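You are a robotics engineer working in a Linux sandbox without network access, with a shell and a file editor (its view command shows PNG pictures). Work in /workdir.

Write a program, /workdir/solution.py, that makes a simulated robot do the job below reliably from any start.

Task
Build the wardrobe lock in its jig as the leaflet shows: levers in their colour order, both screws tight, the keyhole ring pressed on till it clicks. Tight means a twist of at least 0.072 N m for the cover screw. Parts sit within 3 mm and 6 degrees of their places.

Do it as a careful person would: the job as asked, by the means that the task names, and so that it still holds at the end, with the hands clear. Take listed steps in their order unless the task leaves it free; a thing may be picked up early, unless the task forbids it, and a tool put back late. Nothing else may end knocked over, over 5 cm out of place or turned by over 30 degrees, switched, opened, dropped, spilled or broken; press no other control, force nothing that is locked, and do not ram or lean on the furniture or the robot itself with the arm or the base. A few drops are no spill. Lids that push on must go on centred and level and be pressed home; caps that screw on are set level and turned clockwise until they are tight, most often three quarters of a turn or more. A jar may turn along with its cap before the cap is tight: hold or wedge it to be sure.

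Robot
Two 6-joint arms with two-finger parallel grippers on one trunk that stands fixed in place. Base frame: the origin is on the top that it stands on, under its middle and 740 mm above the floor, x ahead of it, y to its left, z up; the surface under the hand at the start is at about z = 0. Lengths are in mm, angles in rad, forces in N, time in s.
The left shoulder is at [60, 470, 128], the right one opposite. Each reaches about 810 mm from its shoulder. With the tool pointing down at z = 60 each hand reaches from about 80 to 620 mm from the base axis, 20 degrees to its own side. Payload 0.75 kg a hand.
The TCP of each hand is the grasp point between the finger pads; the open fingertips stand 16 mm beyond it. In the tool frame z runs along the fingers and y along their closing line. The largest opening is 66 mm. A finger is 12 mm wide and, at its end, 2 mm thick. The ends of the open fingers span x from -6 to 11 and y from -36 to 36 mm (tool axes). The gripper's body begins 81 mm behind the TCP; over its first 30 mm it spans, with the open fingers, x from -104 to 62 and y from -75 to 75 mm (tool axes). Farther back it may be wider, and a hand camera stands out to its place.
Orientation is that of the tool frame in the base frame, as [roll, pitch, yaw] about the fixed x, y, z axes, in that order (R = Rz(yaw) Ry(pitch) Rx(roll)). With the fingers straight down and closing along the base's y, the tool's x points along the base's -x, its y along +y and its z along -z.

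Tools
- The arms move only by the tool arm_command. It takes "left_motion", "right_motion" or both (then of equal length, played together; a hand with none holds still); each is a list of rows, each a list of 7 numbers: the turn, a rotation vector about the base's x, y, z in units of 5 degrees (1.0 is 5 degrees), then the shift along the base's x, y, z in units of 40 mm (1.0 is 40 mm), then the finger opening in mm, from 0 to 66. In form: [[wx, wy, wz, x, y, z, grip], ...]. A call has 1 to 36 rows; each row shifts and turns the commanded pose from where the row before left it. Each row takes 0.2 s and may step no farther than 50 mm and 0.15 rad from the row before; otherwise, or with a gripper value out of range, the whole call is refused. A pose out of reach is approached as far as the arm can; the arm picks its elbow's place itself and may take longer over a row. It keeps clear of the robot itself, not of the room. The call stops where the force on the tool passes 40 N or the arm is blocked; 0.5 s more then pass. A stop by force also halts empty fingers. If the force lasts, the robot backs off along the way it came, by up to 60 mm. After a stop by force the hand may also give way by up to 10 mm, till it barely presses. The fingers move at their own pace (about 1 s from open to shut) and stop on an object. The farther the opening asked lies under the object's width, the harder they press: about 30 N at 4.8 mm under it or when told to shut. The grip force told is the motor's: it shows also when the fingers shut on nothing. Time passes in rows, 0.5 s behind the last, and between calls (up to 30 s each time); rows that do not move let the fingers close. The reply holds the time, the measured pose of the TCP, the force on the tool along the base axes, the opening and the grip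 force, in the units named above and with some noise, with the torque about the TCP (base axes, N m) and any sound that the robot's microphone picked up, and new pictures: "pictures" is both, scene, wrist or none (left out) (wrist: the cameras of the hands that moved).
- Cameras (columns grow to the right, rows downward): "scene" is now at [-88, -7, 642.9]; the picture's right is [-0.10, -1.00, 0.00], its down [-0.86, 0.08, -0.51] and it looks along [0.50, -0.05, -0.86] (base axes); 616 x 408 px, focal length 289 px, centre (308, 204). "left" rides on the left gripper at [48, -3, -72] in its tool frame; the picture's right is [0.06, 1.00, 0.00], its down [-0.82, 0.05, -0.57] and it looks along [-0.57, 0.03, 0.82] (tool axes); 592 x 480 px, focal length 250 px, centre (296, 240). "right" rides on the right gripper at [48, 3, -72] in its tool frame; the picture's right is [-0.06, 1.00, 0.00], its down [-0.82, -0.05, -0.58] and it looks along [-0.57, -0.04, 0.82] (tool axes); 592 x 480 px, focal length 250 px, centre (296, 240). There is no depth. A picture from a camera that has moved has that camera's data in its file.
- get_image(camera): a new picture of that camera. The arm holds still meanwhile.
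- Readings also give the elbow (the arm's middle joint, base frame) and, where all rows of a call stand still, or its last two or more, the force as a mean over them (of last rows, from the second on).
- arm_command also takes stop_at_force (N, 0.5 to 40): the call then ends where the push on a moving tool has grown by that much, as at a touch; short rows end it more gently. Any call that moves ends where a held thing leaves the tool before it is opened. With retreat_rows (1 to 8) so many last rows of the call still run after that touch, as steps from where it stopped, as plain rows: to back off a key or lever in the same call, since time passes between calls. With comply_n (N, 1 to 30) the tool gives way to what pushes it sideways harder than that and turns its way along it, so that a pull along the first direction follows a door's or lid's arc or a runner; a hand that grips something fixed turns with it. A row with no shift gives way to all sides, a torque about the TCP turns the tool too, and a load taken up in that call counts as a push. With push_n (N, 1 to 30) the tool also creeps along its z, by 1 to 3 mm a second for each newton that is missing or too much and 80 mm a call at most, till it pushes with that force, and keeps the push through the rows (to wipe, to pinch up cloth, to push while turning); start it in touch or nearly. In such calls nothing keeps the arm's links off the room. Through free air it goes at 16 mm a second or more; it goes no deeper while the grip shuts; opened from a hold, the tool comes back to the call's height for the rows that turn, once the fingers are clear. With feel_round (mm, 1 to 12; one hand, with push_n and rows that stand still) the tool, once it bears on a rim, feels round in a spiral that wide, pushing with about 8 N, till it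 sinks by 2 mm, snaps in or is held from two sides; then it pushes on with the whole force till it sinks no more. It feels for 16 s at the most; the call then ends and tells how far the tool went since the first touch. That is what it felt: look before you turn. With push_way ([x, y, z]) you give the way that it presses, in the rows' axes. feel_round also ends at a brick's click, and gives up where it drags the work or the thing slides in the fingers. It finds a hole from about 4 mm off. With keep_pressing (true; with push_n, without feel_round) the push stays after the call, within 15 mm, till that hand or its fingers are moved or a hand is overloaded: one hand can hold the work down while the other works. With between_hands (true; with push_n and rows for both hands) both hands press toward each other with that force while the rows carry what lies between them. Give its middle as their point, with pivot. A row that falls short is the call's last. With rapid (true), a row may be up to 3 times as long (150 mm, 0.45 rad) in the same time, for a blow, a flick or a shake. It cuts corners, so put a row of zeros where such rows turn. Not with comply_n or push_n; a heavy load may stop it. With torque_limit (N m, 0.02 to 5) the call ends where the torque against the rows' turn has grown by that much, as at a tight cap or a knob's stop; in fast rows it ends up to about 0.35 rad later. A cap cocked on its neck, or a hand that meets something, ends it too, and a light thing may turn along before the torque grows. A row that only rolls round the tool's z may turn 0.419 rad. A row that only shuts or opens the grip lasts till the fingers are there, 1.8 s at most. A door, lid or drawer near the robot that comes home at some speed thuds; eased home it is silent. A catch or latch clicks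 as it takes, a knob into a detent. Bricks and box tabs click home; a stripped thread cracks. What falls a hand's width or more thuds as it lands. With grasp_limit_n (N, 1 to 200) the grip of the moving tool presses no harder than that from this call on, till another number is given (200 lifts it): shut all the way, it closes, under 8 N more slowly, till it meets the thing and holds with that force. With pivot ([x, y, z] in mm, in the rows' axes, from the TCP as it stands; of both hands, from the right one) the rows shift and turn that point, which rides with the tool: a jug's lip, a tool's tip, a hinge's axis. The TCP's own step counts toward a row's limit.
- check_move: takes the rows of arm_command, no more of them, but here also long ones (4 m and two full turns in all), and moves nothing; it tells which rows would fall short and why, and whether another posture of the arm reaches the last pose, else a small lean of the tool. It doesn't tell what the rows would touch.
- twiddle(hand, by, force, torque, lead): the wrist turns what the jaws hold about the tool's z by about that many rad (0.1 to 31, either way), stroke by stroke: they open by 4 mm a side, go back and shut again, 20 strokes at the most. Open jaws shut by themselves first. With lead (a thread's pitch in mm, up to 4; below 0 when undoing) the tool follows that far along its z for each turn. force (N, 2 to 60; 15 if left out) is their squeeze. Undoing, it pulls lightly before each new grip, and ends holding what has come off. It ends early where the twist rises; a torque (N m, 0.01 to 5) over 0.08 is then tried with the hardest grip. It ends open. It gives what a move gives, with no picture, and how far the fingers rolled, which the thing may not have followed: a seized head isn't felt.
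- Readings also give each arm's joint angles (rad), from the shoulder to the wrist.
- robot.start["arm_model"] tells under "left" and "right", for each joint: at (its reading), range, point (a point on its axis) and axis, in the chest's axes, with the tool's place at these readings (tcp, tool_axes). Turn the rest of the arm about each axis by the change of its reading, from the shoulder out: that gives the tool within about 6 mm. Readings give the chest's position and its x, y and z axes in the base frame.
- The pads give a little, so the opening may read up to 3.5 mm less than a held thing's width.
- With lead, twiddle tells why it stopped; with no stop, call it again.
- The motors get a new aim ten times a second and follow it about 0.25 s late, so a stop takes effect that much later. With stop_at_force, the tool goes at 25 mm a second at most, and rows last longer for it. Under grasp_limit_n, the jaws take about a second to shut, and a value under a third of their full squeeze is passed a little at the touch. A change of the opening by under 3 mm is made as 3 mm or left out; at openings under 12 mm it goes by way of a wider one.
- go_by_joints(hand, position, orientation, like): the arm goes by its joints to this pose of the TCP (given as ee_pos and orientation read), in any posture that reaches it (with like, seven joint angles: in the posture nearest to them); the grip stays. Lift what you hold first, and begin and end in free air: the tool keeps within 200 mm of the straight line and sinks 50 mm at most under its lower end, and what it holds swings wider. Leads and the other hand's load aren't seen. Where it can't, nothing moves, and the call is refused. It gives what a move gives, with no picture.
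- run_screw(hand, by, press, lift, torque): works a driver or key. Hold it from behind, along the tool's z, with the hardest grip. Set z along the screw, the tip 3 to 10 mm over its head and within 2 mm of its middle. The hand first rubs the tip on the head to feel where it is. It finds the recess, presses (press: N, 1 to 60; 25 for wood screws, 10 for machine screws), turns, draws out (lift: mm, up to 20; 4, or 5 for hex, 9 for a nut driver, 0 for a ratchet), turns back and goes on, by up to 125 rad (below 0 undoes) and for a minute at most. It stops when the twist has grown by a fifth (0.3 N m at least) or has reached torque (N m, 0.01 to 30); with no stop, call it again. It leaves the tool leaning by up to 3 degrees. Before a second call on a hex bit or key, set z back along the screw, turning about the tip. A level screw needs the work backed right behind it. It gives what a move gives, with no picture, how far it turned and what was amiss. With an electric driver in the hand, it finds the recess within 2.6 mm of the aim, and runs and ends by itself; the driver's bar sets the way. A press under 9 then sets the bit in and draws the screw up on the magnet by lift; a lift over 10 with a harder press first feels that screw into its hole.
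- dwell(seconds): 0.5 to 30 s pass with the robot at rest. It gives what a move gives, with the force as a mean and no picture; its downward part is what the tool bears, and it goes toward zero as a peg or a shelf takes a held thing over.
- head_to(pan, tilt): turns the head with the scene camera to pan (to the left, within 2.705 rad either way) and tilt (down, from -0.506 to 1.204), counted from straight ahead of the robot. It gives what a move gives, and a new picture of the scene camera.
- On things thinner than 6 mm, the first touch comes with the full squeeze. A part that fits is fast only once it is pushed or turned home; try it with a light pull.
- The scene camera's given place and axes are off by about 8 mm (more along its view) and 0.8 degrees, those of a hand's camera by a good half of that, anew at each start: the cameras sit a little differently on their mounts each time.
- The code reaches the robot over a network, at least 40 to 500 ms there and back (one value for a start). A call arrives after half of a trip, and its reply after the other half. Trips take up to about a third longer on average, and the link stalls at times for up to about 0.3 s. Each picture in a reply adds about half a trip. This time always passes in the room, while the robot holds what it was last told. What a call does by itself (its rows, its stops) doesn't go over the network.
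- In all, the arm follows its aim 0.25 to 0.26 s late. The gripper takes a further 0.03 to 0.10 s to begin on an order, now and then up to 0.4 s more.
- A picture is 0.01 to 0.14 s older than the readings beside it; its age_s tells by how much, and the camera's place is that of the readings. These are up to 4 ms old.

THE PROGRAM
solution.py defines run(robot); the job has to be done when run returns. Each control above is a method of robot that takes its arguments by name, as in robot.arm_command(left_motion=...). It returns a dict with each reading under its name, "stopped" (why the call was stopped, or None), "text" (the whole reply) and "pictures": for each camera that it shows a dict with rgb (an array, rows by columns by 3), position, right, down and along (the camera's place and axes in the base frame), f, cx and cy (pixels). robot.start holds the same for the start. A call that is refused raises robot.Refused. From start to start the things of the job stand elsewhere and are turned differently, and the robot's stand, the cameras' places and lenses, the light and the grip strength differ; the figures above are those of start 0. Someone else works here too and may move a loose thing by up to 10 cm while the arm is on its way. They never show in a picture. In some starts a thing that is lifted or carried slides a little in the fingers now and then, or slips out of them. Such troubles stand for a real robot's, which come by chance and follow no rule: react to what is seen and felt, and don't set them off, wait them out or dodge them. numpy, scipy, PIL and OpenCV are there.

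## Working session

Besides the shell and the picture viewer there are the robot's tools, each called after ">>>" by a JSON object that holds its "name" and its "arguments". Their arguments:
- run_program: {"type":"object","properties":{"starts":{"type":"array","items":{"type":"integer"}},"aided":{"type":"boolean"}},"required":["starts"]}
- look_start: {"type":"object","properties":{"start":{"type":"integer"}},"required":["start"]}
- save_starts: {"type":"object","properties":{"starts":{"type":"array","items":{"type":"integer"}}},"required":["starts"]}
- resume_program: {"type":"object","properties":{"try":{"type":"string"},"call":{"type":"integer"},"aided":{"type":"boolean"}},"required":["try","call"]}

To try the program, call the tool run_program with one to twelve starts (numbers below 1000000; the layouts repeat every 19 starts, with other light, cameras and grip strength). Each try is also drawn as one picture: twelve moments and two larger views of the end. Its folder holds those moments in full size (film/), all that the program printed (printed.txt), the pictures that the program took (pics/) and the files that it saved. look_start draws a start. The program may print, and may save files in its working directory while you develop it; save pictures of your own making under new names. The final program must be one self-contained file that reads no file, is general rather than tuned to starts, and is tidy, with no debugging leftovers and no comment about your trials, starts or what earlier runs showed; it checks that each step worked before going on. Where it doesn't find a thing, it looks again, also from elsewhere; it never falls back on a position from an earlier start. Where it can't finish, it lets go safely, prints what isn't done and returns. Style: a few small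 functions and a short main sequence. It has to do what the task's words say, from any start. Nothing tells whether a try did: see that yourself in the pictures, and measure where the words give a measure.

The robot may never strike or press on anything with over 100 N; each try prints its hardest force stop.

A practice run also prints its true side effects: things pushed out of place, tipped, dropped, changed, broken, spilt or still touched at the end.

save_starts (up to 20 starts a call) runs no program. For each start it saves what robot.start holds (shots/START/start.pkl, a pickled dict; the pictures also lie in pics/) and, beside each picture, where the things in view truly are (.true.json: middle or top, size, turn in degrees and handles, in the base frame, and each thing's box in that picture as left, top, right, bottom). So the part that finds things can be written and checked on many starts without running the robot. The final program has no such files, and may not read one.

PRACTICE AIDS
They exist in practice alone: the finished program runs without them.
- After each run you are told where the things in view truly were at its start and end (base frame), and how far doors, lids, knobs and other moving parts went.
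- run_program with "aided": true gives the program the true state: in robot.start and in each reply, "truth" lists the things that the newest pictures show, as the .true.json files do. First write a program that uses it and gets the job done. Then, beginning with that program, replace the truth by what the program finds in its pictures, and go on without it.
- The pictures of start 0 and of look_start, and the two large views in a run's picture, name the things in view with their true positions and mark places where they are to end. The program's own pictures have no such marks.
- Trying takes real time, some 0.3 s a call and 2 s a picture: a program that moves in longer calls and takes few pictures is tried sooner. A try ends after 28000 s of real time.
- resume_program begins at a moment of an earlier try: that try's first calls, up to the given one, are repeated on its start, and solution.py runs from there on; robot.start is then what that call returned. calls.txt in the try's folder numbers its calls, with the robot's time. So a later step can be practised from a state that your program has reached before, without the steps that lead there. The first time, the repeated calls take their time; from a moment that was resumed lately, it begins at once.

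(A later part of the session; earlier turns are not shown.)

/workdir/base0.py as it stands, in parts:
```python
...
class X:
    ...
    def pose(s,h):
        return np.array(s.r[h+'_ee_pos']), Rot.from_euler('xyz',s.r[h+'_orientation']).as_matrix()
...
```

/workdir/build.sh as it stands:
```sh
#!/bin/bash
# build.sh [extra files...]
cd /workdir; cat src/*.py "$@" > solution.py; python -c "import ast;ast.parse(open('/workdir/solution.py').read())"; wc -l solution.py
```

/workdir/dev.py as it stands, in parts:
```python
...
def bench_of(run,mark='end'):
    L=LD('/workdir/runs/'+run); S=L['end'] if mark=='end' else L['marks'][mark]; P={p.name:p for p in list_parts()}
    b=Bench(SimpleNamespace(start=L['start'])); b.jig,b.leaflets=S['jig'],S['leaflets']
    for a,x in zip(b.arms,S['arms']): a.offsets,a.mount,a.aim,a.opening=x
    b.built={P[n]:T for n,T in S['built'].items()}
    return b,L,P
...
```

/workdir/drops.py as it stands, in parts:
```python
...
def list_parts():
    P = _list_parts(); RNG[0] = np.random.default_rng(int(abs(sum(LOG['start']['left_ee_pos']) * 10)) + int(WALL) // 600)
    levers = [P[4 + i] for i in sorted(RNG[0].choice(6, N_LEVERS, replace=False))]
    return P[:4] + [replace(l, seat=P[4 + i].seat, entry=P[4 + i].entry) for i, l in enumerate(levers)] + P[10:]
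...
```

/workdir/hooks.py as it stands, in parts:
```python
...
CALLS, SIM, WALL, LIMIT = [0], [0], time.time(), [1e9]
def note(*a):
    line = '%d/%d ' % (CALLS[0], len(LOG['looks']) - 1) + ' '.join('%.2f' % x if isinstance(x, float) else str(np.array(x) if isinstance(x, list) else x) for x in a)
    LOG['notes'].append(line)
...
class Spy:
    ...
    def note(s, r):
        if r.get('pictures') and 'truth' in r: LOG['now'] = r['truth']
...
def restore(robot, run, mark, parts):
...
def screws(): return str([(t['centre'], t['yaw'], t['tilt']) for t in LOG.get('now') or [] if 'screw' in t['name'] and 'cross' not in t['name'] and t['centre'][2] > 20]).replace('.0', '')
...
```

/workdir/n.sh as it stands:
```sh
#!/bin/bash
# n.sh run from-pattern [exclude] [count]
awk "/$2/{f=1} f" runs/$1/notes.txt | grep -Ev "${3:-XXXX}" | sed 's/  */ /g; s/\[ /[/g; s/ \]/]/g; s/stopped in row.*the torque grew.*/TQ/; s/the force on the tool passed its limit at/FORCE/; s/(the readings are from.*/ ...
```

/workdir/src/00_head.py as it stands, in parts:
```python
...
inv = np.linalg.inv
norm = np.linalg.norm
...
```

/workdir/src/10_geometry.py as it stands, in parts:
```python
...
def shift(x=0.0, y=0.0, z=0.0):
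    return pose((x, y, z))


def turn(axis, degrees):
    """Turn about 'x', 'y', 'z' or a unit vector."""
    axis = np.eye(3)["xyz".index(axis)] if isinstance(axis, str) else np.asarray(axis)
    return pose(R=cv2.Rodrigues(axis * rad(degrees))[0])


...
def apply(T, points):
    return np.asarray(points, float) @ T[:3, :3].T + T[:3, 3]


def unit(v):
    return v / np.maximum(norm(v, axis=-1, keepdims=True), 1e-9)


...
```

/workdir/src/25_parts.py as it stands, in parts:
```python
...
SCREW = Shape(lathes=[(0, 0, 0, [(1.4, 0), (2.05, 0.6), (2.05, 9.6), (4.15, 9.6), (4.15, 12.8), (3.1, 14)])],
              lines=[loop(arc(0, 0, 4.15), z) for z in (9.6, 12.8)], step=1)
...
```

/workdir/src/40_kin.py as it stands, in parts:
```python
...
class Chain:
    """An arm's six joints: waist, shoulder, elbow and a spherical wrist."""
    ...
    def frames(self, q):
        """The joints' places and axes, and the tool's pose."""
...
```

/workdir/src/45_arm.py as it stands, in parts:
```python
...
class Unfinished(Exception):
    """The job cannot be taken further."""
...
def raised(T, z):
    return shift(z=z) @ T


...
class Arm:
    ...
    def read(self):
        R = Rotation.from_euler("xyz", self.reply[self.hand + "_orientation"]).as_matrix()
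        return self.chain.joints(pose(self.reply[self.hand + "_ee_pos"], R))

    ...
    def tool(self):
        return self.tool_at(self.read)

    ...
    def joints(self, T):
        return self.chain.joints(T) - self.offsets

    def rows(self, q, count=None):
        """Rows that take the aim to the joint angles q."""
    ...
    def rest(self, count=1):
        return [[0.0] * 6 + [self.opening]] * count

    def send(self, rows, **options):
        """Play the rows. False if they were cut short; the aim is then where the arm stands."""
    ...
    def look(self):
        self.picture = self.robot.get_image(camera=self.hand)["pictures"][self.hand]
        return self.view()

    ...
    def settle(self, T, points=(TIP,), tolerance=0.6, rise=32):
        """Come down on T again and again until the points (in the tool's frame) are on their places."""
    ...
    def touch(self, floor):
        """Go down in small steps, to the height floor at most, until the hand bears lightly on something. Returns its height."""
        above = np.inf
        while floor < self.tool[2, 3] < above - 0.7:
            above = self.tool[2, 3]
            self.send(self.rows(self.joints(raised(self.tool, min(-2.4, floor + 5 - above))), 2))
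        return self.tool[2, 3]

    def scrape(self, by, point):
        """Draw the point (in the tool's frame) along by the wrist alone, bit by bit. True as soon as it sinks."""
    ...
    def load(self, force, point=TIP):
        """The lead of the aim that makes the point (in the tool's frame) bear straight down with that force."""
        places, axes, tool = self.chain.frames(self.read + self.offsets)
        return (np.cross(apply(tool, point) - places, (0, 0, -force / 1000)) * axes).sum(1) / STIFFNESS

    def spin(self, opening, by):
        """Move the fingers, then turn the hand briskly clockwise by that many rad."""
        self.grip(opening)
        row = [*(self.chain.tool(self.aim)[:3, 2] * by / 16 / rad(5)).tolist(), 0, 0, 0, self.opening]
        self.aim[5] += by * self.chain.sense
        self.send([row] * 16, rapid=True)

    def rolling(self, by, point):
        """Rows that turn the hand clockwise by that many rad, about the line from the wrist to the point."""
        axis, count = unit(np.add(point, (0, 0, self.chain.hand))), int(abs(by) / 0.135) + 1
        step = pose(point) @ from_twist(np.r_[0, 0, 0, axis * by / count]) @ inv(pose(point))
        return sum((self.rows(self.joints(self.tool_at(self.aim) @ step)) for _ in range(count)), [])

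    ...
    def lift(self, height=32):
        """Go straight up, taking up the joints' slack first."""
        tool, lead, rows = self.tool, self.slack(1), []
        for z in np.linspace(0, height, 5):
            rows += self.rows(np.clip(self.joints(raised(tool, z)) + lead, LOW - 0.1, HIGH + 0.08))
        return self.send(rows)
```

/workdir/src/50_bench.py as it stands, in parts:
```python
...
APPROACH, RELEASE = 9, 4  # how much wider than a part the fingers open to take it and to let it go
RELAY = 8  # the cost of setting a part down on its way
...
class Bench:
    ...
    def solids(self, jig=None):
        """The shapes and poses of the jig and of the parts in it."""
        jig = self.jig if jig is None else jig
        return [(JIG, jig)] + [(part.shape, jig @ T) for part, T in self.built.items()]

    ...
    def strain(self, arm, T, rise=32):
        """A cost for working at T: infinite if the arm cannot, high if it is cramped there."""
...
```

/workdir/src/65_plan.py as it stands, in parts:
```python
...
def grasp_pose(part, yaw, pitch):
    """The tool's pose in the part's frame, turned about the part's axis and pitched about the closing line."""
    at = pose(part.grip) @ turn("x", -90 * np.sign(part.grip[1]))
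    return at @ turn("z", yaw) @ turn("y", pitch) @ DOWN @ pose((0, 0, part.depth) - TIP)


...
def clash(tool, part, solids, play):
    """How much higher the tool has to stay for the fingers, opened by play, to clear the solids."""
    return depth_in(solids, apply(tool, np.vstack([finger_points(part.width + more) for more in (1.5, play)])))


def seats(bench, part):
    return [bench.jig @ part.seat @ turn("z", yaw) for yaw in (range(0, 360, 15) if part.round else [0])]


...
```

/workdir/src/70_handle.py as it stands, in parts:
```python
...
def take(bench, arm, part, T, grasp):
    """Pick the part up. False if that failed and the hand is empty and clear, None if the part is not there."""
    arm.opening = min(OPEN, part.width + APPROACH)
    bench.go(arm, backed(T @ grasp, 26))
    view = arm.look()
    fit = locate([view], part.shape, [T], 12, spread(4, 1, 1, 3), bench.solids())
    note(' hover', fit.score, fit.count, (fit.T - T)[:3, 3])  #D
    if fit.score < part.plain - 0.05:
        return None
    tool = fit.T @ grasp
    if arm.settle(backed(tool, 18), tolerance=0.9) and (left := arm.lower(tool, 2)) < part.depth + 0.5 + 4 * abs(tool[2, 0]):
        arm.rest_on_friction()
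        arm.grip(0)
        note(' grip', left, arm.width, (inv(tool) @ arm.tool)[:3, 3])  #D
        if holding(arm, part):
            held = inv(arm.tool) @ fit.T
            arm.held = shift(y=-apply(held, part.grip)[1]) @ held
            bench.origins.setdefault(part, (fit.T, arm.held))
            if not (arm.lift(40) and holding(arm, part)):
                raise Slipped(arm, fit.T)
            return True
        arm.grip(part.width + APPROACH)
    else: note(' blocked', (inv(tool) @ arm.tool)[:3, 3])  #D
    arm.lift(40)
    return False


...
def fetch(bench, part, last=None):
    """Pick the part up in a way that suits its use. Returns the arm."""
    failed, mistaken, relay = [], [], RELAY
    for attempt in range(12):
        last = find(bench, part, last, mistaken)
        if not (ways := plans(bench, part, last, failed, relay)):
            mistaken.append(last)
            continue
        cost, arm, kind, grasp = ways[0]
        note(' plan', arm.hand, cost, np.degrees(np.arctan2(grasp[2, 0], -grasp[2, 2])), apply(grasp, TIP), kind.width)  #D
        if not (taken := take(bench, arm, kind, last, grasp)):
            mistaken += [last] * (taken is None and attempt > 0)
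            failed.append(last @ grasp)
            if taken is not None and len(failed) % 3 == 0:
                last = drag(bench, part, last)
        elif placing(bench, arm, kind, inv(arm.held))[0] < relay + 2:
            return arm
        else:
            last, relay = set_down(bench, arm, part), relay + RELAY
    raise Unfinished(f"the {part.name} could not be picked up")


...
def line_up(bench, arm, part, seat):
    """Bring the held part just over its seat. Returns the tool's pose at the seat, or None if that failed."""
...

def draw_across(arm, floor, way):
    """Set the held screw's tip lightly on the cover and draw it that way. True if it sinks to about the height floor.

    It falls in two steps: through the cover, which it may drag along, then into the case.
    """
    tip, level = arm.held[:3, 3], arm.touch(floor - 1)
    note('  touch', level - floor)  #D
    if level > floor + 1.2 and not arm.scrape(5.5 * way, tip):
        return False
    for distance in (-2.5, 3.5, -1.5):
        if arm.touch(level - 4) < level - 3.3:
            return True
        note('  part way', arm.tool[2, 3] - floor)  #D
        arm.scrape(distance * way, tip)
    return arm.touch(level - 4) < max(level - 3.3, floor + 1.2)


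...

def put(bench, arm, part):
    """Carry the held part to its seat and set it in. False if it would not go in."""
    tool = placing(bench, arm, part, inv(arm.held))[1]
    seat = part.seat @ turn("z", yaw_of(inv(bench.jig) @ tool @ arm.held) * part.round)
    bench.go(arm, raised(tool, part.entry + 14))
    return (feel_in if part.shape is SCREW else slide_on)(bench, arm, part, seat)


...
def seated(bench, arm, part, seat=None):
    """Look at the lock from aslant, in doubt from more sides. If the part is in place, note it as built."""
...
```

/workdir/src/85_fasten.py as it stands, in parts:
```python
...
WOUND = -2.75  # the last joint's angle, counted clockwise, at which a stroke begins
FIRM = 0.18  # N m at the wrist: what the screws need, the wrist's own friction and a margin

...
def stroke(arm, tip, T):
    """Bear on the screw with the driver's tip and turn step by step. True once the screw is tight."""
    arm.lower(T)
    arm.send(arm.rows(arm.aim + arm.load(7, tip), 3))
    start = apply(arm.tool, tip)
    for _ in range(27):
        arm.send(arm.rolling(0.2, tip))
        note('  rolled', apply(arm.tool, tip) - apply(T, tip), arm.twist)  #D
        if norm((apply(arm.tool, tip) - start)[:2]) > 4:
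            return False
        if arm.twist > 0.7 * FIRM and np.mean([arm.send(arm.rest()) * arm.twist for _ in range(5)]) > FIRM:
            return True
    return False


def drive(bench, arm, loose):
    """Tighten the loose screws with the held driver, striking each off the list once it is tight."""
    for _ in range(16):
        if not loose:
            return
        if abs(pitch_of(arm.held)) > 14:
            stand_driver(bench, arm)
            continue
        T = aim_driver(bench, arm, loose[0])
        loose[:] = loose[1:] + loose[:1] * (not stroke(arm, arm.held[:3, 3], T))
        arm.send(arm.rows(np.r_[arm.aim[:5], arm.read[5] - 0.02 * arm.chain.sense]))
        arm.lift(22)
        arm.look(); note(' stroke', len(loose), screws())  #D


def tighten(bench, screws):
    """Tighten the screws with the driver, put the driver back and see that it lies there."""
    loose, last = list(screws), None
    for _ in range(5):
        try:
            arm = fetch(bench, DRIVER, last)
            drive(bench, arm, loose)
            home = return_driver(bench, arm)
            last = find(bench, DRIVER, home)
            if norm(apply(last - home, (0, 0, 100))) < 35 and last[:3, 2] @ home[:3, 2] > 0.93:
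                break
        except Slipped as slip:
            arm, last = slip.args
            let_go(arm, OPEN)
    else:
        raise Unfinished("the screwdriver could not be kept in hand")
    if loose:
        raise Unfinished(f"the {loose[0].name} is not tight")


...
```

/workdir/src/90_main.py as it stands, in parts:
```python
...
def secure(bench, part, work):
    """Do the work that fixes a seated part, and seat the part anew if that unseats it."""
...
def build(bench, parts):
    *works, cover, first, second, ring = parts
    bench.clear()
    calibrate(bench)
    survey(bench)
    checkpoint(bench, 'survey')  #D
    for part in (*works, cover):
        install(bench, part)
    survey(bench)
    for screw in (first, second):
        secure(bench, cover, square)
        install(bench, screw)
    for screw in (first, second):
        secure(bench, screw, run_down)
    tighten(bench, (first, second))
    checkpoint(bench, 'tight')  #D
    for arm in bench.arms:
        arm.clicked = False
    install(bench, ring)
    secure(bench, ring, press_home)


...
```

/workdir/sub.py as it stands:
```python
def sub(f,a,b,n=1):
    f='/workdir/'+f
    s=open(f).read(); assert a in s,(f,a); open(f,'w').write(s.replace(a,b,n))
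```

```bash
cd /workdir && cp -r src src_ctx11 && python - <<'E'
from sub import sub
sub('src/45_arm.py','''    def spin(self, opening, by):''','''    def bear(self, force, point):
        """Let the point (in the tool's frame) bear down with that force until it sinks no more. Returns the tool's height."""
        for _ in range(4):
            above = self.tool[2, 3]
            self.send(self.rows(self.read + self.load(force, point)))
            if self.tool[2, 3] > above - 0.5:
                break
        return self.tool[2, 3]

    def spin(self, opening, by):''')
s=open('src/70_handle.py').read()
a=s.index('def draw_across'); b=s.index('def put(')
s=s[:a]+'''def draw_across(arm, level, way):
    """Draw the held screw's tip that way over the cover, on which it stands at the tool's height level. True if it sinks in.

    It falls in two steps: through the cover, which it may drag along, then into the case.
    """
    tip = arm.held[:3, 3]
    depth = level - arm.bear(2.5, tip)
    for distance in (5.5, -2.5, 3, -3.5, 2):
        if depth > 3.3:
            break
        arm.scrape(min(distance, 3 if depth > 1 else 6) * way, tip)
        depth = level - arm.bear(2.5, tip)
        note('  part way', depth)  #D
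        if depth < 1:
            break
    return depth > 3.3


def feel_in(bench, arm, screw, seat):
    """Seek the screw's hole on tracks along the closing line, the way in which it cannot swivel. True once it is in."""
    if (goal := line_up(bench, arm, screw, seat)) is None:
        return False
    way = unit(goal[:3, 1] * (1, 1, 0))
    way *= np.sign(way @ (goal[:3, 3] - arm.chain.shoulder))
    aside, levels = np.cross(way, (0, 0, 1)), []
    for track in (0, 1.3, -1.3, 2.6, -2.6, 0.6, -0.6):
        start = pose(track * aside - 2.8 * way) @ goal
        arm.settle(raised(start, screw.entry + 7), [arm.held[:3, 3]], tolerance=0.5, rise=20)
        levels.append(max(arm.touch(goal[2, 3] - 1), goal[2, 3] + 3.5))
        note('  touch', arm.tool[2, 3] - goal[2, 3])  #D
        if draw_across(arm, np.median(levels), way):
            note(' in', track, (arm.tool @ arm.held - goal @ arm.held)[:3, 3] @ np.array([aside, way, (0, 0, 1)]).T)  #D
            return True
        arm.lift(12)
    return False


'''+s[b:]
open('src/70_handle.py','w').write(s)
sub('src/70_handle.py','if fit.score < part.plain - 0.05:','if fit.score < part.plain - 0.1:')
sub('src/70_handle.py','''    failed, mistaken, relay = [], [], RELAY''','''    failed, doubted, mistaken, relay = [], [], [], RELAY''')
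sub('src/70_handle.py','''            mistaken += [last] * (taken is None and attempt > 0)
            failed.append(last @ grasp)
            if taken is not None and len(failed) % 3 == 0:''','''            failed.append(last @ grasp)
            if taken is None:
                (mistaken if any(norm(apply(last - T, part.middle)) < 5 for T in doubted) else doubted).append(last)
            elif len(failed) % 3 == 0:''')
sub('src/85_fasten.py','''FIRM = 0.18  #''','''FIRM = 0.16  #''')
sub('src/85_fasten.py','''    start = apply(arm.tool, tip)
    for _ in range(27):
        arm.send(arm.rolling(0.2, tip))
        note('  rolled', apply(arm.tool, tip) - apply(T, tip), arm.twist)  #D
        if norm((apply(arm.tool, tip) - start)[:2]) > 4:
            return False
        if arm.twist > 0.7 * FIRM and np.mean([arm.send(arm.rest()) * arm.twist for _ in range(5)]) > FIRM:
            return True
    return False
''','''    start = apply(arm.tool, tip)
    for _ in range(27):
        before = arm.twist
        arm.send(arm.rolling(0.2, tip))
        note('  rolled', apply(arm.tool, tip) - apply(T, tip), arm.twist)  #D
        if norm((apply(arm.tool, tip) - start)[:2]) > 4:
            return False
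        if (before + arm.twist) / 2 > FIRM:
            return True
    return False


def draw_out(arm, tip):
    """Take all load off the driver's tip, so that it does not stick in the screw, and lift it."""
    arm.send(arm.rows(arm.read) + arm.rolling(-0.06, tip))
    for height in (5, 22):
        arm.send(arm.rows(arm.read))
        arm.lift(height)
''')
sub('src/85_fasten.py','''        arm.send(arm.rows(np.r_[arm.aim[:5], arm.read[5] - 0.02 * arm.chain.sense]))
        arm.lift(22)
''','''        draw_out(arm, arm.held[:3, 3])
''')
E
cat > exp.py <<'E'


def _run(robot):
    parts = list_parts(); screw = parts[11]; LIMIT[0] = 1500
    bench = restore(robot, '060_start11', 'cover secured', parts); bench.built.pop(screw, None)
    arm = fetch(bench, screw, shift(440, -294, 0))
    note('put', put(bench, arm, screw)); arm.look(); note(screws())
E
./build.sh hooks.py exp.py
```

```text
2067 solution.py
```

>>> {"name": "resume_program", "arguments": {"try": "060_start11", "call": 307, "aided": true}}

```text
start 11: the program ran to its end; ended at 820 s after 83 calls; force stops 0; side effects: lk screw1 is still touched; picture: runs/062_start11/film.png
truly, at the start (base frame, mm): lock case middle [268.0, -181.0, 27.0], turned -146.0 degrees; lock bolt middle [363.0, -189.0, 31.0], turned -90.0 degrees; guide sleeve middle [488.0, 88.0, 9.0], turned -96.0 degrees; key barrel middle [203.0, 160.0, 14.0], turned 97.0 degrees; red lock lever middle [406.0, 311.0, 23.0], turned -92.0 degrees; white lock lever middle [282.0, 208.0, 23.0], turned -90.0 degrees; blue lock lever middle [347.0, 309.0, 23.0], turned -84.0 degrees; purple lock lever middle [401.0, 203.0, 23.0], turned -91.0 degrees; green lock lever middle [280.0, 308.0, 23.0], turned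 -90.0 degrees; black lock lever middle [341.0, 208.0, 23.0], turned -90.0 degrees; lock cover middle [429.0, -193.0, 23.0], turned -91.0 degrees; cover screw middle [492.0, 256.0, 4.0], turned -82.0 degrees; keyhole ring middle [508.0, -236.0, 4.0], turned -108.0 degrees; lock leaflet middle [629.0, 31.0, 133.0], turned -90.0 degrees; cross screwdriver middle [251.0, -364.0, 15.0], turned 7.0 degrees; new spring middle [293.0, 560.0, 20.0], turned -90.0 degrees
truly, at the end (base frame, mm): lock case middle [303.0, 20.0, 27.0], turned -90.0 degrees; lock bolt middle [314.0, 32.0, 24.0], turned -89.0 degrees; key barrel middle [287.0, 19.0, 29.0], turned 171.0 degrees; red lock lever middle [406.0, 311.0, 23.0], turned -92.0 degrees; white lock lever middle [282.0, 208.0, 23.0], turned -90.0 degrees; blue lock lever middle [347.0, 309.0, 23.0], turned -84.0 degrees; purple lock lever middle [401.0, 203.0, 23.0], turned -91.0 degrees; green lock lever middle [280.0, 308.0, 23.0], turned -90.0 degrees; black lock lever middle [341.0, 208.0, 23.0], turned -90.0 degrees; lock cover middle [303.0, 19.0, 34.0], turned -87.0 degrees; cover screw middle [287.0, -24.0, 40.0], turned 136.0 degrees; keyhole ring middle [508.0, -236.0, 4.0], turned -108.0 degrees; new spring middle [293.0, 560.0, 20.0], turned -90.0 degrees; bridge plate middle [333.0, 740.0, 92.0], turned -90.0 degrees; lock leaflet middle [629.0, 31.0, 133.0], turned -90.0 degrees; cross screwdriver middle [251.0, -364.0, 15.0], turned 7.0 degrees
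cpu 2 looks 17 calls 83
```

```bash
cd /workdir; ./n.sh 062_start11 "plan" "settle|down" 60
```

```text
5/12 plan right 1.40 45.00 [-0. -1.8 9.7] 8.60
7/13 hover 0.73 69 [-0.7 0.6 0.1]
15/13 grip -0.20 7.80 [0. -1. 0.3]
18/14 held 0.75 24 [-0.2 0.1 -0. -0. 0. 0.] [([285, -21, 52], 140, 3)]
18/14 miss [-1.5 0.8 15.7]
20/15 held 0.73 24 [-0. 0. -0. 0. 0. 0.] [([286, -22, 50], 140, 3)]
20/15 miss [-0.2 -0.2 14.2]
25/15 touch 5.17
33/15 scraped [4.2 4.6 -0.4]
34/15 part way 0.75
40/15 touch 5.22
48/15 scraped [3.5 4.7 -0.1]
49/15 part way 0.03
55/15 touch 5.20
58/15 scraped [1.1 0.2 -2.3]
59/15 part way 2.32
65/15 scraped [-1. -2.7 -0.2]
66/15 part way 2.59
72/15 scraped [2.2 2.4 0.1]
73/15 part way 2.69
81/15 scraped [-1. -2.8 -0.5]
82/15 part way 3.36
82/15 in -1.30 [2.3 -1.6 2.1]
82/15 put True
83/16 [([287, -24, 40], 136, 3)]
```

```bash
cd /workdir && python - <<'E'
from dev import *
b,L,P=bench_of('060_start11')
print(type(P), [p.name for p in b.built])
parts=list_parts()
for jig in [(300,-80),(200,20),(250,-130),(300,20),(250,-30)]:
  b.jig=shift(*jig,b.jig[2,3])@turn('z',-90)
  for arm in b.arms:
    for screw in parts[11:13]:
      out=[]
      for pitch in (35,45,60):
        g=grasp_pose(screw,0,pitch); c=[]
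        for seat in seats(b,screw):
            tool=seat@g; s=b.strain(arm,tool,37)
            if np.isfinite(s): c.append((s+0.3*clash(tool,screw,b.solids(),RELEASE),np.degrees(arm.joints(tool))))
        if not c: out.append('none'); continue
        best=min(c,key=lambda x:x[0]); al=min(c,key=lambda x:x[0]+abs(x[1][3])/5)
        out.append('p%d best %.1f q4 %d | al %.1f q %s'%(pitch,best[0],best[1][3],al[0],al[1][1:].round().astype(int).tolist()))
      if screw is parts[11]: print(jig,arm.hand,*out,sep='  ')
E
for r in 060_start1 059_start1 058_start10 056_start10 059_start14; do python - <<E
from dev import *
L=pickle.load(open('runs/$r/log.pkl','rb'))
for n in L['notes']:
    if n.split()[1]=='in':
        c=int(n.split('/')[0]); m=[m for m in L['moves'] if m[0]<=c][-1]; print('$r',n,m[1],np.degrees(m[4]).round())
print([n.split('scraped')[1].replace('  ',' ') for n in L['notes'] if 'scraped' in n][:8])
E
done
```

```text
<class 'dict'> ['case', 'bolt', 'key barrel', 'guide sleeve', 'first screw', 'cover']
(300, -80)  right  p35 best 0.1 q4 -29 | al 0.2 q [44, 64, 2, 107, 7]  p45 best 0.6 q4 -34 | al 1.8 q [46, 65, 20, 108, 28]  none
(300, -80)  left  p35 best 0.2 q4 -28 | al 0.3 q [37, 75, -9, 30, -157]  p45 best 0.7 q4 -45 | al 0.7 q [37, 80, -44, 27, -111]  none
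(200, 20)  right  p35 best 0.2 q4 -49 | al 0.3 q [50, 52, 17, 106, 34]  p45 best 0.6 q4 -68 | al 1.8 q [51, 55, 29, 106, 44]  none
(200, 20)  left  p35 best 0.2 q4 -38 | al 0.2 q [17, 110, -29, 19, -129]  p45 best 0.6 q4 -65 | al 1.8 q [51, 53, 42, 95, 62]  none
(250, -130)  right  p35 best 0.1 q4 -27 | al 0.2 q [31, 88, 3, 96, 7]  p45 best 0.6 q4 -31 | al 1.7 q [38, 79, -3, 107, -3]  none
(250, -130)  left  p35 best 0.3 q4 -22 | al 0.3 q [45, 61, -12, 38, -150]  p45 best 0.7 q4 -39 | al 0.7 q [41, 73, -29, 22, -133]  none
(300, 20)  right  p35 best 0.1 q4 -36 | al 0.3 q [17, 111, 23, 19, 141]  p45 best 0.6 q4 -44 | al 0.8 q [54, 49, -40, 102, -59]  none
(300, 20)  left  p35 best 0.1 q4 -32 | al 0.3 q [22, 103, -8, 17, -160]  p45 best 0.6 q4 -42 | al 0.9 q [55, 47, -38, 92, -64]  none
(250, -30)  right  p35 best 0.1 q4 -26 | al 0.5 q [49, 53, 0, 112, 3]  p45 best 0.6 q4 -31 | al 1.8 q [47, 62, 24, 106, 36]  none
(250, -30)  left  p35 best 0.1 q4 -34 | al 0.2 q [27, 94, -17, 23, -145]  p45 best 0.6 q4 -52 | al 1.9 q [57, 42, -40, 88, -71]  none
060_start1 284/68  in 0 [ 0.2 -0.2  0.6] left [  56.   38.   85.   57.   74. -119.]
060_start1 341/79  in 0 [ 1.1 -0.1 -0.7] left [ 97.  20. 117. -73.  58. 128.]
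[' [ 1.9 -2.2 -1.8]', ' [-1.3 1.2 -2.5]', ' [ 1.6 4.7 -2.5]']
[]
058_start10 68/30  in 0 [-0.2  0.4 -1.2] left [ 77.  45.  65. -37.  97. -49.]
058_start10 82/32  in 0 [-0.5  1.7 -1.1] left [ 77.  45.  65. -37.  98. -49.]
058_start10 99/34  in 0 [-0.3  0.2 -4.9] left [ 77.  45.  65. -37.  97. -49.]
058_start10 192/48  in -2 [-2.3  1.5 -0.1] left [ 78.  26. 104. -75.  36. 106.]
[]
[]
[]
```

```bash
cd /workdir && cat > jq.py <<'E'
from dev import *
run,c0,c1=sys.argv[1],int(sys.argv[2]),int(sys.argv[3])
L=pickle.load(open('runs/%s/log.pkl'%run,'rb')); M=[m for m in L['moves'] if c0<=m[0]<=c1]; q0=M[0][4]
f=lambda v:' '.join('%5.1f'%x for x in v)
for m in M: print(m[0],'dq',f((m[4]-q0)[:5]*1000),'| lead',f((m[3]-m[4])[:5]*1000))
E
python jq.py 062_start11 21 34; python jq.py 062_start11 55 73;  python jq.py 061_start11 27 33
```

```text
21 dq   0.0   0.0   0.0   0.0   0.0 | lead   0.5  -2.6   3.2  -4.7  -4.6
22 dq   0.4  -0.6  -1.4  -2.8  -4.7 | lead   0.1  -1.9   4.6  -1.9   0.1
23 dq   0.2  -1.2  -1.7  -3.8  -1.5 | lead   0.3  -1.3   4.9  -0.9  -3.0
24 dq   0.1   7.9   7.0  -6.5 -14.3 | lead   0.0   2.4  -0.9   2.3  -1.7
25 dq   3.7   8.0  13.3 -19.0 -17.0 | lead  -3.6   3.2  -4.2  12.4  -1.5
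26 dq   3.7   6.8  15.6 -19.8 -19.3 | lead   0.0   5.8  -0.4   6.7   0.2
27 dq   5.7   7.6  18.3 -27.2 -20.6 | lead  -1.9   5.1  -3.0  12.0  -2.5
28 dq   5.4   6.6  19.9 -28.4 -23.4 | lead  -1.7   6.1  -4.6  11.0  -3.7
29 dq   7.1   7.6  22.1 -37.3 -27.4 | lead  -3.3   5.1  -6.8  17.7  -3.6
30 dq   7.0   7.1  22.9 -37.8 -28.8 | lead  -3.3   5.5  -7.6  16.1  -6.2
31 dq   6.9   7.4  23.4 -43.5 -36.2 | lead  -3.1   5.2  -8.2  19.6  -2.8
32 dq   6.8   7.2  23.8 -44.4 -38.2 | lead  -3.0   5.4  -8.6  18.4  -4.8
33 dq   6.1   7.7  24.7 -49.4 -46.6 | lead  -2.4   5.0  -9.4  21.2  -0.3
34 dq   9.6   7.4  31.5 -61.6 -50.0 | lead  -3.5   4.9  -4.9  18.3   1.3
55 dq   0.0   0.0   0.0   0.0   0.0 | lead  -0.2   4.3  -0.6   3.2  -0.6
56 dq   0.4   0.1  -0.6   0.1   0.6 | lead  -0.4   4.5   2.5   5.8  -2.7
57 dq   0.6   1.7  -1.9  -2.5   1.9 | lead  -0.6   3.0   3.9   6.3  -8.0
58 dq  -0.3   5.7  -0.9  -4.3  -2.7 | lead   0.3  -1.1   2.9   5.9  -7.4
59 dq  -0.3   4.8   1.7  -6.9  -6.9 | lead   0.0   5.6  -0.7   8.5   2.1
60 dq  -0.3   4.7   1.6  -6.9  -6.8 | lead   0.0   5.7  -0.6  10.7   5.9
61 dq  -0.5   5.3   0.8  -5.8  -4.3 | lead   0.2   5.1   0.2  11.7   7.4
62 dq   0.1   5.2   2.0  -7.4  -3.8 | lead  -0.4   5.2  -1.1  15.5  10.9
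63 dq   0.4   6.6   1.2  -5.5   4.4 | lead  -0.7   3.8  -0.2  15.7   6.7
64 dq   0.4   6.6   1.2  -5.5   4.4 | lead  -0.7   3.8  -0.2  17.9  10.7
65 dq   0.3   6.7   1.5  -4.7   5.8 | lead  -0.6   3.7  -0.5  19.2  13.2
66 dq   0.3   7.0   0.8  -4.7   6.1 | lead  -0.0   4.2   2.6   5.9  -2.4
67 dq   1.1   6.6   3.6  -8.7   3.1 | lead  -0.8   4.7  -0.2   7.8  -3.4
68 dq   0.8   7.0   2.7  -8.8   3.2 | lead  -0.5   4.2   0.7   5.7  -7.5
69 dq   0.8   7.8   1.8  -9.6   3.8 | lead  -0.5   3.5   1.6   4.4 -12.1
70 dq  -0.0   7.8   1.9 -13.6  -2.1 | lead   0.3   3.5   1.5   6.2 -10.2
71 dq   0.3   7.8   1.6 -15.0  -4.7 | lead  -0.0   3.5   1.8   5.4 -11.5
72 dq   0.4   6.8   3.5 -15.9  -7.1 | lead  -0.1   4.5  -0.1   4.2 -13.1
73 dq   1.7   6.7   5.6 -19.7  -9.2 | lead  -1.3   4.7  -0.2   9.7  -0.0
27 dq   0.0   0.0   0.0   0.0   0.0 | lead  -1.1   3.7   1.2   4.9  -5.5
28 dq   0.7  -0.8   2.5  -2.5  -1.9 | lead  -0.7   4.8   0.6   2.3  -3.8
29 dq   0.4   0.4   0.6  -2.0  -0.3 | lead   0.3   2.6   3.5   3.9  -3.1
30 dq   4.0  -0.4   7.2 -12.4  -2.8 | lead  -3.3   3.3  -3.1  18.2   7.6
31 dq   3.2  -1.6   9.6 -10.7   0.4 | lead  -2.4   4.5  -5.4  20.3  12.6
32 dq   2.6  -2.1  10.4  -7.1   3.4 | lead  -1.9   5.0  -6.2  20.6  17.9
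33 dq   1.5  -1.0   8.9  -1.1  17.3 | lead  -0.8   3.9  -4.7  18.5  12.1
```

```bash
cd /workdir && cat > jq.py <<'E'
from dev import *
run,c0,c1=sys.argv[1],int(sys.argv[2]),int(sys.argv[3])
L=pickle.load(open('runs/%s/log.pkl'%run,'rb')); M=[m for m in L['moves'] if c0<=m[0]<=c1]; q0=M[0][4]
f=lambda v,p=1:' '.join('%5.*f'%(p,x) for x in v)
for m in M:
    pl,ax,T=Chain(L['start'],m[1]).frames(m[4]); tau=(ax*(np.cross(T[:3,3]-pl,m[5])/1000+m[6])).sum(1)
    print(m[0],'dq',f((m[4]-q0)[:5]*1000,0),'| lead',f((m[3]-m[4])[:5]*1000,0),'| -tau',f(-tau[:5]))
E
python jq.py 062_start11 20 34; python jq.py 062_start11 54 66
```

```text
21 dq     0     0     0     0     0 | lead     0    -3     3    -5    -5 | -tau  -1.1   2.0   1.5   0.3   0.1
22 dq     0    -1    -1    -3    -5 | lead     0    -2     5    -2     0 | -tau  -0.4   1.9   1.7   0.6   0.3
23 dq     0    -1    -2    -4    -2 | lead     0    -1     5    -1    -3 | -tau  -0.5   2.1   1.5   0.5   0.0
24 dq     0     8     7    -6   -14 | lead     0     2    -1     2    -2 | -tau  -1.3   3.5   2.5   0.8   0.1
25 dq     4     8    13   -19   -17 | lead    -4     3    -4    12    -1 | -tau  -1.6   5.2   3.9   1.4   0.3
26 dq     4     7    16   -20   -19 | lead     0     6    -0     7     0 | -tau  -1.7   5.0   3.6   1.2   0.2
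27 dq     6     8    18   -27   -21 | lead    -2     5    -3    12    -2 | -tau  -1.8   5.0   3.6   1.2   0.2
28 dq     5     7    20   -28   -23 | lead    -2     6    -5    11    -4 | -tau  -0.3   3.4   1.4   0.7  -1.0
29 dq     7     8    22   -37   -27 | lead    -3     5    -7    18    -4 | -tau  -2.0   5.0   4.0   1.4   0.5
30 dq     7     7    23   -38   -29 | lead    -3     5    -8    16    -6 | -tau  -0.4   4.0   1.4   0.8  -1.3
31 dq     7     7    23   -44   -36 | lead    -3     5    -8    20    -3 | -tau  -2.7   6.3   5.4   1.9   0.9
32 dq     7     7    24   -44   -38 | lead    -3     5    -9    18    -5 | -tau  -1.9   5.5   3.4   1.2  -0.5
33 dq     6     8    25   -49   -47 | lead    -2     5    -9    21    -0 | -tau  -2.9   6.3   5.3   1.7   1.0
34 dq    10     7    31   -62   -50 | lead    -4     5    -5    18     1 | -tau  -3.0   6.1   5.9   1.9   1.6
54 dq     0     0     0     0     0 | lead     2    -3     9     3    -4 | -tau  -0.7   2.5   1.9   0.7   0.1
55 dq     0    -1     3    -3    -4 | lead    -0     4    -1     3    -1 | -tau  -0.6   3.0   2.0   0.8  -0.1
56 dq     1    -1     2    -3    -3 | lead    -0     5     2     6    -3 | -tau  -0.6   3.6   1.9   0.8  -0.6
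57 dq     1     1     1    -6    -2 | lead    -1     3     4     6    -8 | -tau   1.2   2.9  -1.1   0.2  -2.8
58 dq    -0     5     2    -8    -6 | lead     0    -1     3     6    -7 | -tau   0.9   2.1  -1.2   0.1  -2.6
59 dq    -0     4     4   -10   -10 | lead     0     6    -1     9     2 | -tau  -1.1   4.1   2.5   0.9  -0.2
60 dq    -0     4     4   -10   -10 | lead     0     6    -1    11     6 | -tau   0.9   3.4  -0.1   0.7  -1.9
61 dq    -0     4     4    -9    -8 | lead     0     5     0    12     7 | -tau   1.0   2.6  -0.8   0.3  -2.0
62 dq     0     4     5   -11    -7 | lead    -0     5    -1    15    11 | -tau   0.2   3.2   0.9   0.8  -0.8
63 dq     1     6     4    -9     1 | lead    -1     4    -0    16     7 | -tau   1.8   1.7  -1.9   0.1  -2.5
64 dq     1     6     4    -9     1 | lead    -1     4    -0    18    11 | -tau   1.1   2.4  -0.2   0.6  -1.4
65 dq     0     6     4    -8     2 | lead    -1     4    -0    19    13 | -tau   2.0   2.0  -0.7   0.6  -1.5
66 dq     0     6     3    -8     3 | lead    -0     4     3     6    -2 | -tau  -0.4   3.2   1.2   0.6  -1.0
```

```bash
cd /workdir && cat > tr.py <<'E'
import pickle,sys
L=pickle.load(open('runs/%s/log.pkl'%sys.argv[1],'rb')); last=None
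for i,l in enumerate(L['looks']):
    if int(sys.argv[2])<=l['call']<=int(sys.argv[3]):
        s=[(t['name'].split()[-1],t['centre'],t['yaw'],t['tilt']) for t in l['truth'] or [] if any(t['name'].endswith(k) for k in sys.argv[4:])]
        if s and s!=last: print(l['call'],i,str(s).replace('.0','')); last=s
E
python tr.py 060_start11 230 720 cover case | head -24; grep -h " square" runs/05*/notes.txt runs/060*/notes.txt | sed 's/  */ /g'; python tr.py 060_start1 200 350 cover case
```

```text
230 53 [('case', [303, 21, 27], -90, 0), ('cover', [429, -193, 23], -91, 0)]
245 57 [('case', [303, 21, 27], -90, 0), ('cover', [302, 19, 53], -90, 0)]
252 58 [('case', [303, 21, 27], -90, 0), ('cover', [303, 20, 51], -90, 1)]
258 59 [('case', [303, 21, 27], -90, 0), ('cover', [304, 21, 55], -90, 0)]
271 60 [('case', [303, 21, 27], -90, 0), ('cover', [304, 20, 34], -90, 0)]
307 72 [('case', [304, 20, 27], -90, 0), ('cover', [304, 20, 34], -90, 0)]
370 78 [('case', [303, 20, 27], -89, 0), ('cover', [303, 21, 34], -90, 0)]
418 86 [('case', [303, 21, 27], -89, 0), ('cover', [303, 21, 34], -90, 0)]
433 89 [('case', [303, 21, 27], -90, 0), ('cover', [303, 20, 34], -90, 0)]
515 109 [('case', [303, 20, 27], -90, 0), ('cover', [304, 19, 34], -90, 0)]
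535 115 [('case', [303, 20, 27], -89, 0), ('cover', [303, 20, 34], -89, 0)]
711 117 [('case', [303, 20, 27], -90, 0), ('cover', [305, 20, 34], -93, 0)]
300/70 square 0.66 57.40 [ 0.9 -0. 0.1 0.2 0.1 0.1]
368/99 square -0.23 57.30 [1.7 0.6 0.3 0.1 0.2 0.1]
219/53 square -0.02 57.40 [ 0.1 -0.4 1. -0.1 0.1 -0. ]
251/61 square 0.01 57.30 [ 0.5 0.1 0.1 0.1 0.2 -0.1]
244/62 square -0.56 57.40 [0.2 0.2 0.5 0.1 0.4 0.1]
301/71 square -0.95 57.40 [1.1 0.4 0.8 0.1 0. 0. ]
302/71 square -0.18 57.40 [-0.2 -0.2 0. 0.3 0.2 0.1]
428/88 square 0.69 57.40 [ 0.1 -0.1 -0.7 0. 0.1 0. ]
203 51 [('case', [203, 20, 27], -90, 0), ('cover', [203, 18, 56], -90, 1)]
206 52 [('case', [203, 20, 27], -90, 0), ('cover', [204, 19, 52], -90, 1)]
216 53 [('case', [203, 20, 27], -90, 0), ('cover', [203, 20, 34], -90, 0)]
289 69 [('case', [203, 21, 27], -90, 0), ('cover', [203, 20, 34], -90, 0)]
346 80 [('case', [203, 20, 27], -90, 0), ('cover', [203, 20, 34], -90, 0)]
```

```bash
cd /workdir && cat > tipxy.py <<'E'
from dev import *
run,c0,c1=sys.argv[1],int(sys.argv[2]),int(sys.argv[3])
L=pickle.load(open('runs/%s/log.pkl'%run,'rb')); M=[m for m in L['moves'] if c0<=m[0]<=c1]
screw=list_parts()[11]; tip=inv(grasp_pose(screw,0,45))[:3,3]; ch=Chain(L['start'],M[0][1]); T=ch.tool(M[-1][4])
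way=unit(T[:3,1]*(1,1,0)); way*=np.sign(way@(T[:3,3]-ch.shoulder)); B=np.array([np.cross(way,(0,0,1)),way,(0,0,1)])
end=np.array([float(x) for x in sys.argv[4:7]] or [0,0,0]); print(way, B@T[:3,2])
print(' '.join('%d:(%.1f %.1f %.1f)'%(m[0],*(B@(apply(ch.tool(m[4]),tip)-apply(T,tip))+end)) for m in M))
E
python tipxy.py 062_start11 23 82 2.3 -1.6 2.1
```

```text
[ 0.42  0.91 -0.  ] [ 0.75 -0.01 -0.66]
23:(0.2 -2.5 12.2) 24:(0.6 -2.5 5.2) 25:(0.8 -2.3 5.2) 26:(0.9 -2.2 5.2) 27:(1.0 -1.9 5.2) 28:(1.2 -1.5 5.3) 29:(1.4 -0.5 5.3) 30:(1.5 -0.3 5.3) 31:(1.8 1.6 5.4) 32:(1.9 2.0 5.4) 33:(2.3 3.9 5.1) 34:(2.3 4.2 5.1) 35:(2.3 1.4 7.3) 36:(1.2 -4.0 10.2) 37:(1.0 -2.2 11.2) 38:(1.7 -2.4 11.9) 39:(1.7 -2.5 5.1) 40:(2.0 -2.2 5.1) 41:(2.5 -2.0 5.2) 42:(2.5 -2.0 5.2) 43:(2.6 -0.3 5.1) 44:(2.7 -0.1 5.1) 45:(2.7 -0.1 5.1) 46:(3.2 1.6 5.1) 47:(3.1 1.7 5.1) 48:(3.4 3.8 5.2) 49:(3.4 3.8 5.3) 50:(4.3 1.4 9.4) 51:(-0.7 -4.2 10.6) 52:(-0.5 -3.0 11.0) 53:(-1.0 -3.0 13.2) 54:(-0.2 -1.5 5.1) 55:(0.1 -1.1 5.1) 56:(-0.1 -1.1 5.2) 57:(0.2 -0.8 5.3) 58:(0.8 -0.4 3.0) 59:(1.0 0.2 2.9) 60:(1.0 0.2 3.0) 61:(1.1 -0.3 2.9) 62:(1.1 -0.5 2.9) 63:(1.2 -2.2 2.7) 64:(1.2 -2.2 2.7) 65:(1.3 -2.7 2.6) 66:(1.2 -2.6 2.6) 67:(1.4 -2.2 2.6) 68:(1.5 -2.0 2.6) 69:(1.6 -1.9 2.6) 70:(2.2 -0.4 2.7) 71:(2.0 0.3 2.8) 72:(2.0 0.5 2.8) 73:(1.9 0.8 2.7) 74:(1.9 0.8 2.7) 75:(1.9 0.8 2.7) 76:(2.4 -1.0 2.5) 77:(2.4 -1.0 2.4) 78:(2.5 -1.5 2.4) 79:(2.5 -1.6 2.4) 80:(2.4 -2.1 2.3) 81:(2.2 -2.1 2.2) 82:(2.3 -1.6 2.1)
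```

```bash
cd /workdir && python - <<'E'
s=open('src/70_handle.py').read()
a=s.index('def draw_across'); b=s.index('def put(')
s=s[:a]+'''def draw_across(arm, level, hole, way):
    """Draw the held screw's tip to and fro over the cover, on which it stands at the tool's height level.

    It falls in two steps: through the cover, which it may drag along, then into the case. Returns how many it fell.
    """
    tip, depth = arm.held[:3, 3], 0
    for sweep in range(8):
        before, depth = depth, level - arm.bear(2.5, tip)
        note('  part way', (apply(arm.tool, tip) - hole) @ np.array([unit(arm.tool[:3, 2] * (1, 1, 0)), way]).T, depth)  #D
        if depth > np.clip(before + 1.3, 3.3, 4.2):
            return 2
        if sweep > (6 if depth > 1.2 else 2):
            return int(depth > 1.2)
        along = (apply(arm.tool, tip) - hole) @ way
        arm.scrape(-(along + np.copysign(1.2 if depth > 1.2 else 2, along)) * way, tip)


def feel_in(bench, arm, screw, seat):
    """Seek the screw's hole on tracks along the closing line, the way in which it cannot swivel. True once it is in.

    A tip that bears on the cover creeps away from the wrist, so the tracks begin on the wrist's side of the hole.
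    """
    if (goal := line_up(bench, arm, screw, seat)) is None:
        return False
    way, levels = unit(goal[:3, 1] * (1, 1, 0)), []
    ahead = np.cross(way, (0, 0, np.copysign(1, -goal[2, 0])))
    for track in (-2.4, -1, -3.8, 0.3, -1.7, -5):
        start = pose(track * ahead - 2.6 * way) @ goal
        arm.settle(raised(start, screw.entry + 7), [arm.held[:3, 3]], tolerance=0.5, rise=20)
        levels.append(max(arm.touch(goal[2, 3] - 1), goal[2, 3] + 3.5))
        note('  touch', track, arm.tool[2, 3] - goal[2, 3])  #D
        if (steps := draw_across(arm, np.median(levels), (goal @ arm.held)[:3, 3], way)) == 2:
            return True
        arm.lift(12)
        if steps:
            break
    return False


'''+s[b:]
open('src/70_handle.py','w').write(s)
from dev import *
screw=list_parts()[11]
for p in (45,-45):
    g=grasp_pose(screw,30,p); way=unit(g[:3,1]*(1,1,0)); print(np.cross(way,(0,0,np.copysign(1,-g[2,0])))@g[:3,2])
E
```

```text
0.7071067811865472
0.7071067811865476
```

```bash
cd /workdir && python - <<'E'
from sub import sub
sub('src/85_fasten.py','''def tighten(bench, screws):
    """Tighten the screws with the driver, put the driver back and see that it lies there."""
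    loose, last = list(screws), None''','''def tighten(bench, cover):
    """Tighten the cover's screws with the driver and see the driver back in its place. False if the lock is not in its jig then."""
    loose, last = [part for part in bench.built if part.shape is SCREW], None''')
sub('src/85_fasten.py','''    if loose:
        raise Unfinished(f"the {loose[0].name} is not tight")
''','''    if (in_jig := seated(bench, arm, cover)) and loose:
        raise Unfinished(f"the {loose[0].name} is not tight")
    return in_jig
''')
sub('src/90_main.py','''    tighten(bench, (first, second))
''','''    secure(bench, cover, tighten)
''')
sub('drops.py','2700','3300')
E
cat > s.sh <<'E'
#!/bin/bash
# s.sh run from [count]: compact notes for the screw phase
./n.sh $1 "$2" "settle|down \[| miss |scraped| held | plan | hover |${4:-XXXX}" 2000 | sed 's/ wall.*sim/ sim/; s/\[(\[/[/; s/)\]//; s/, /,/g' | cut -c1-135 | awk '/touch|part way/{l=$0; sub(/^[^ ]* (touch|part way) /,"",l); printf "%s%s; ", ($2=="touch"?"T" substr($1,1,index($1,"/")-1) ": ":""), l; n=1; next} /spun/{printf "w%s ", $3; n=1; next} /rolled/{printf "r%s ", $NF; n=1; next} {if(n)print ""; n=0; print}' | head -${3:-60}
E
python names.py; ./build.sh hooks.py drops.py
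```

```text
unused globals ['extra', 'os']
unused in survey {'cost'}
unused in fetch {'attempt'}
unused in note {'s'}
2099 solution.py
```

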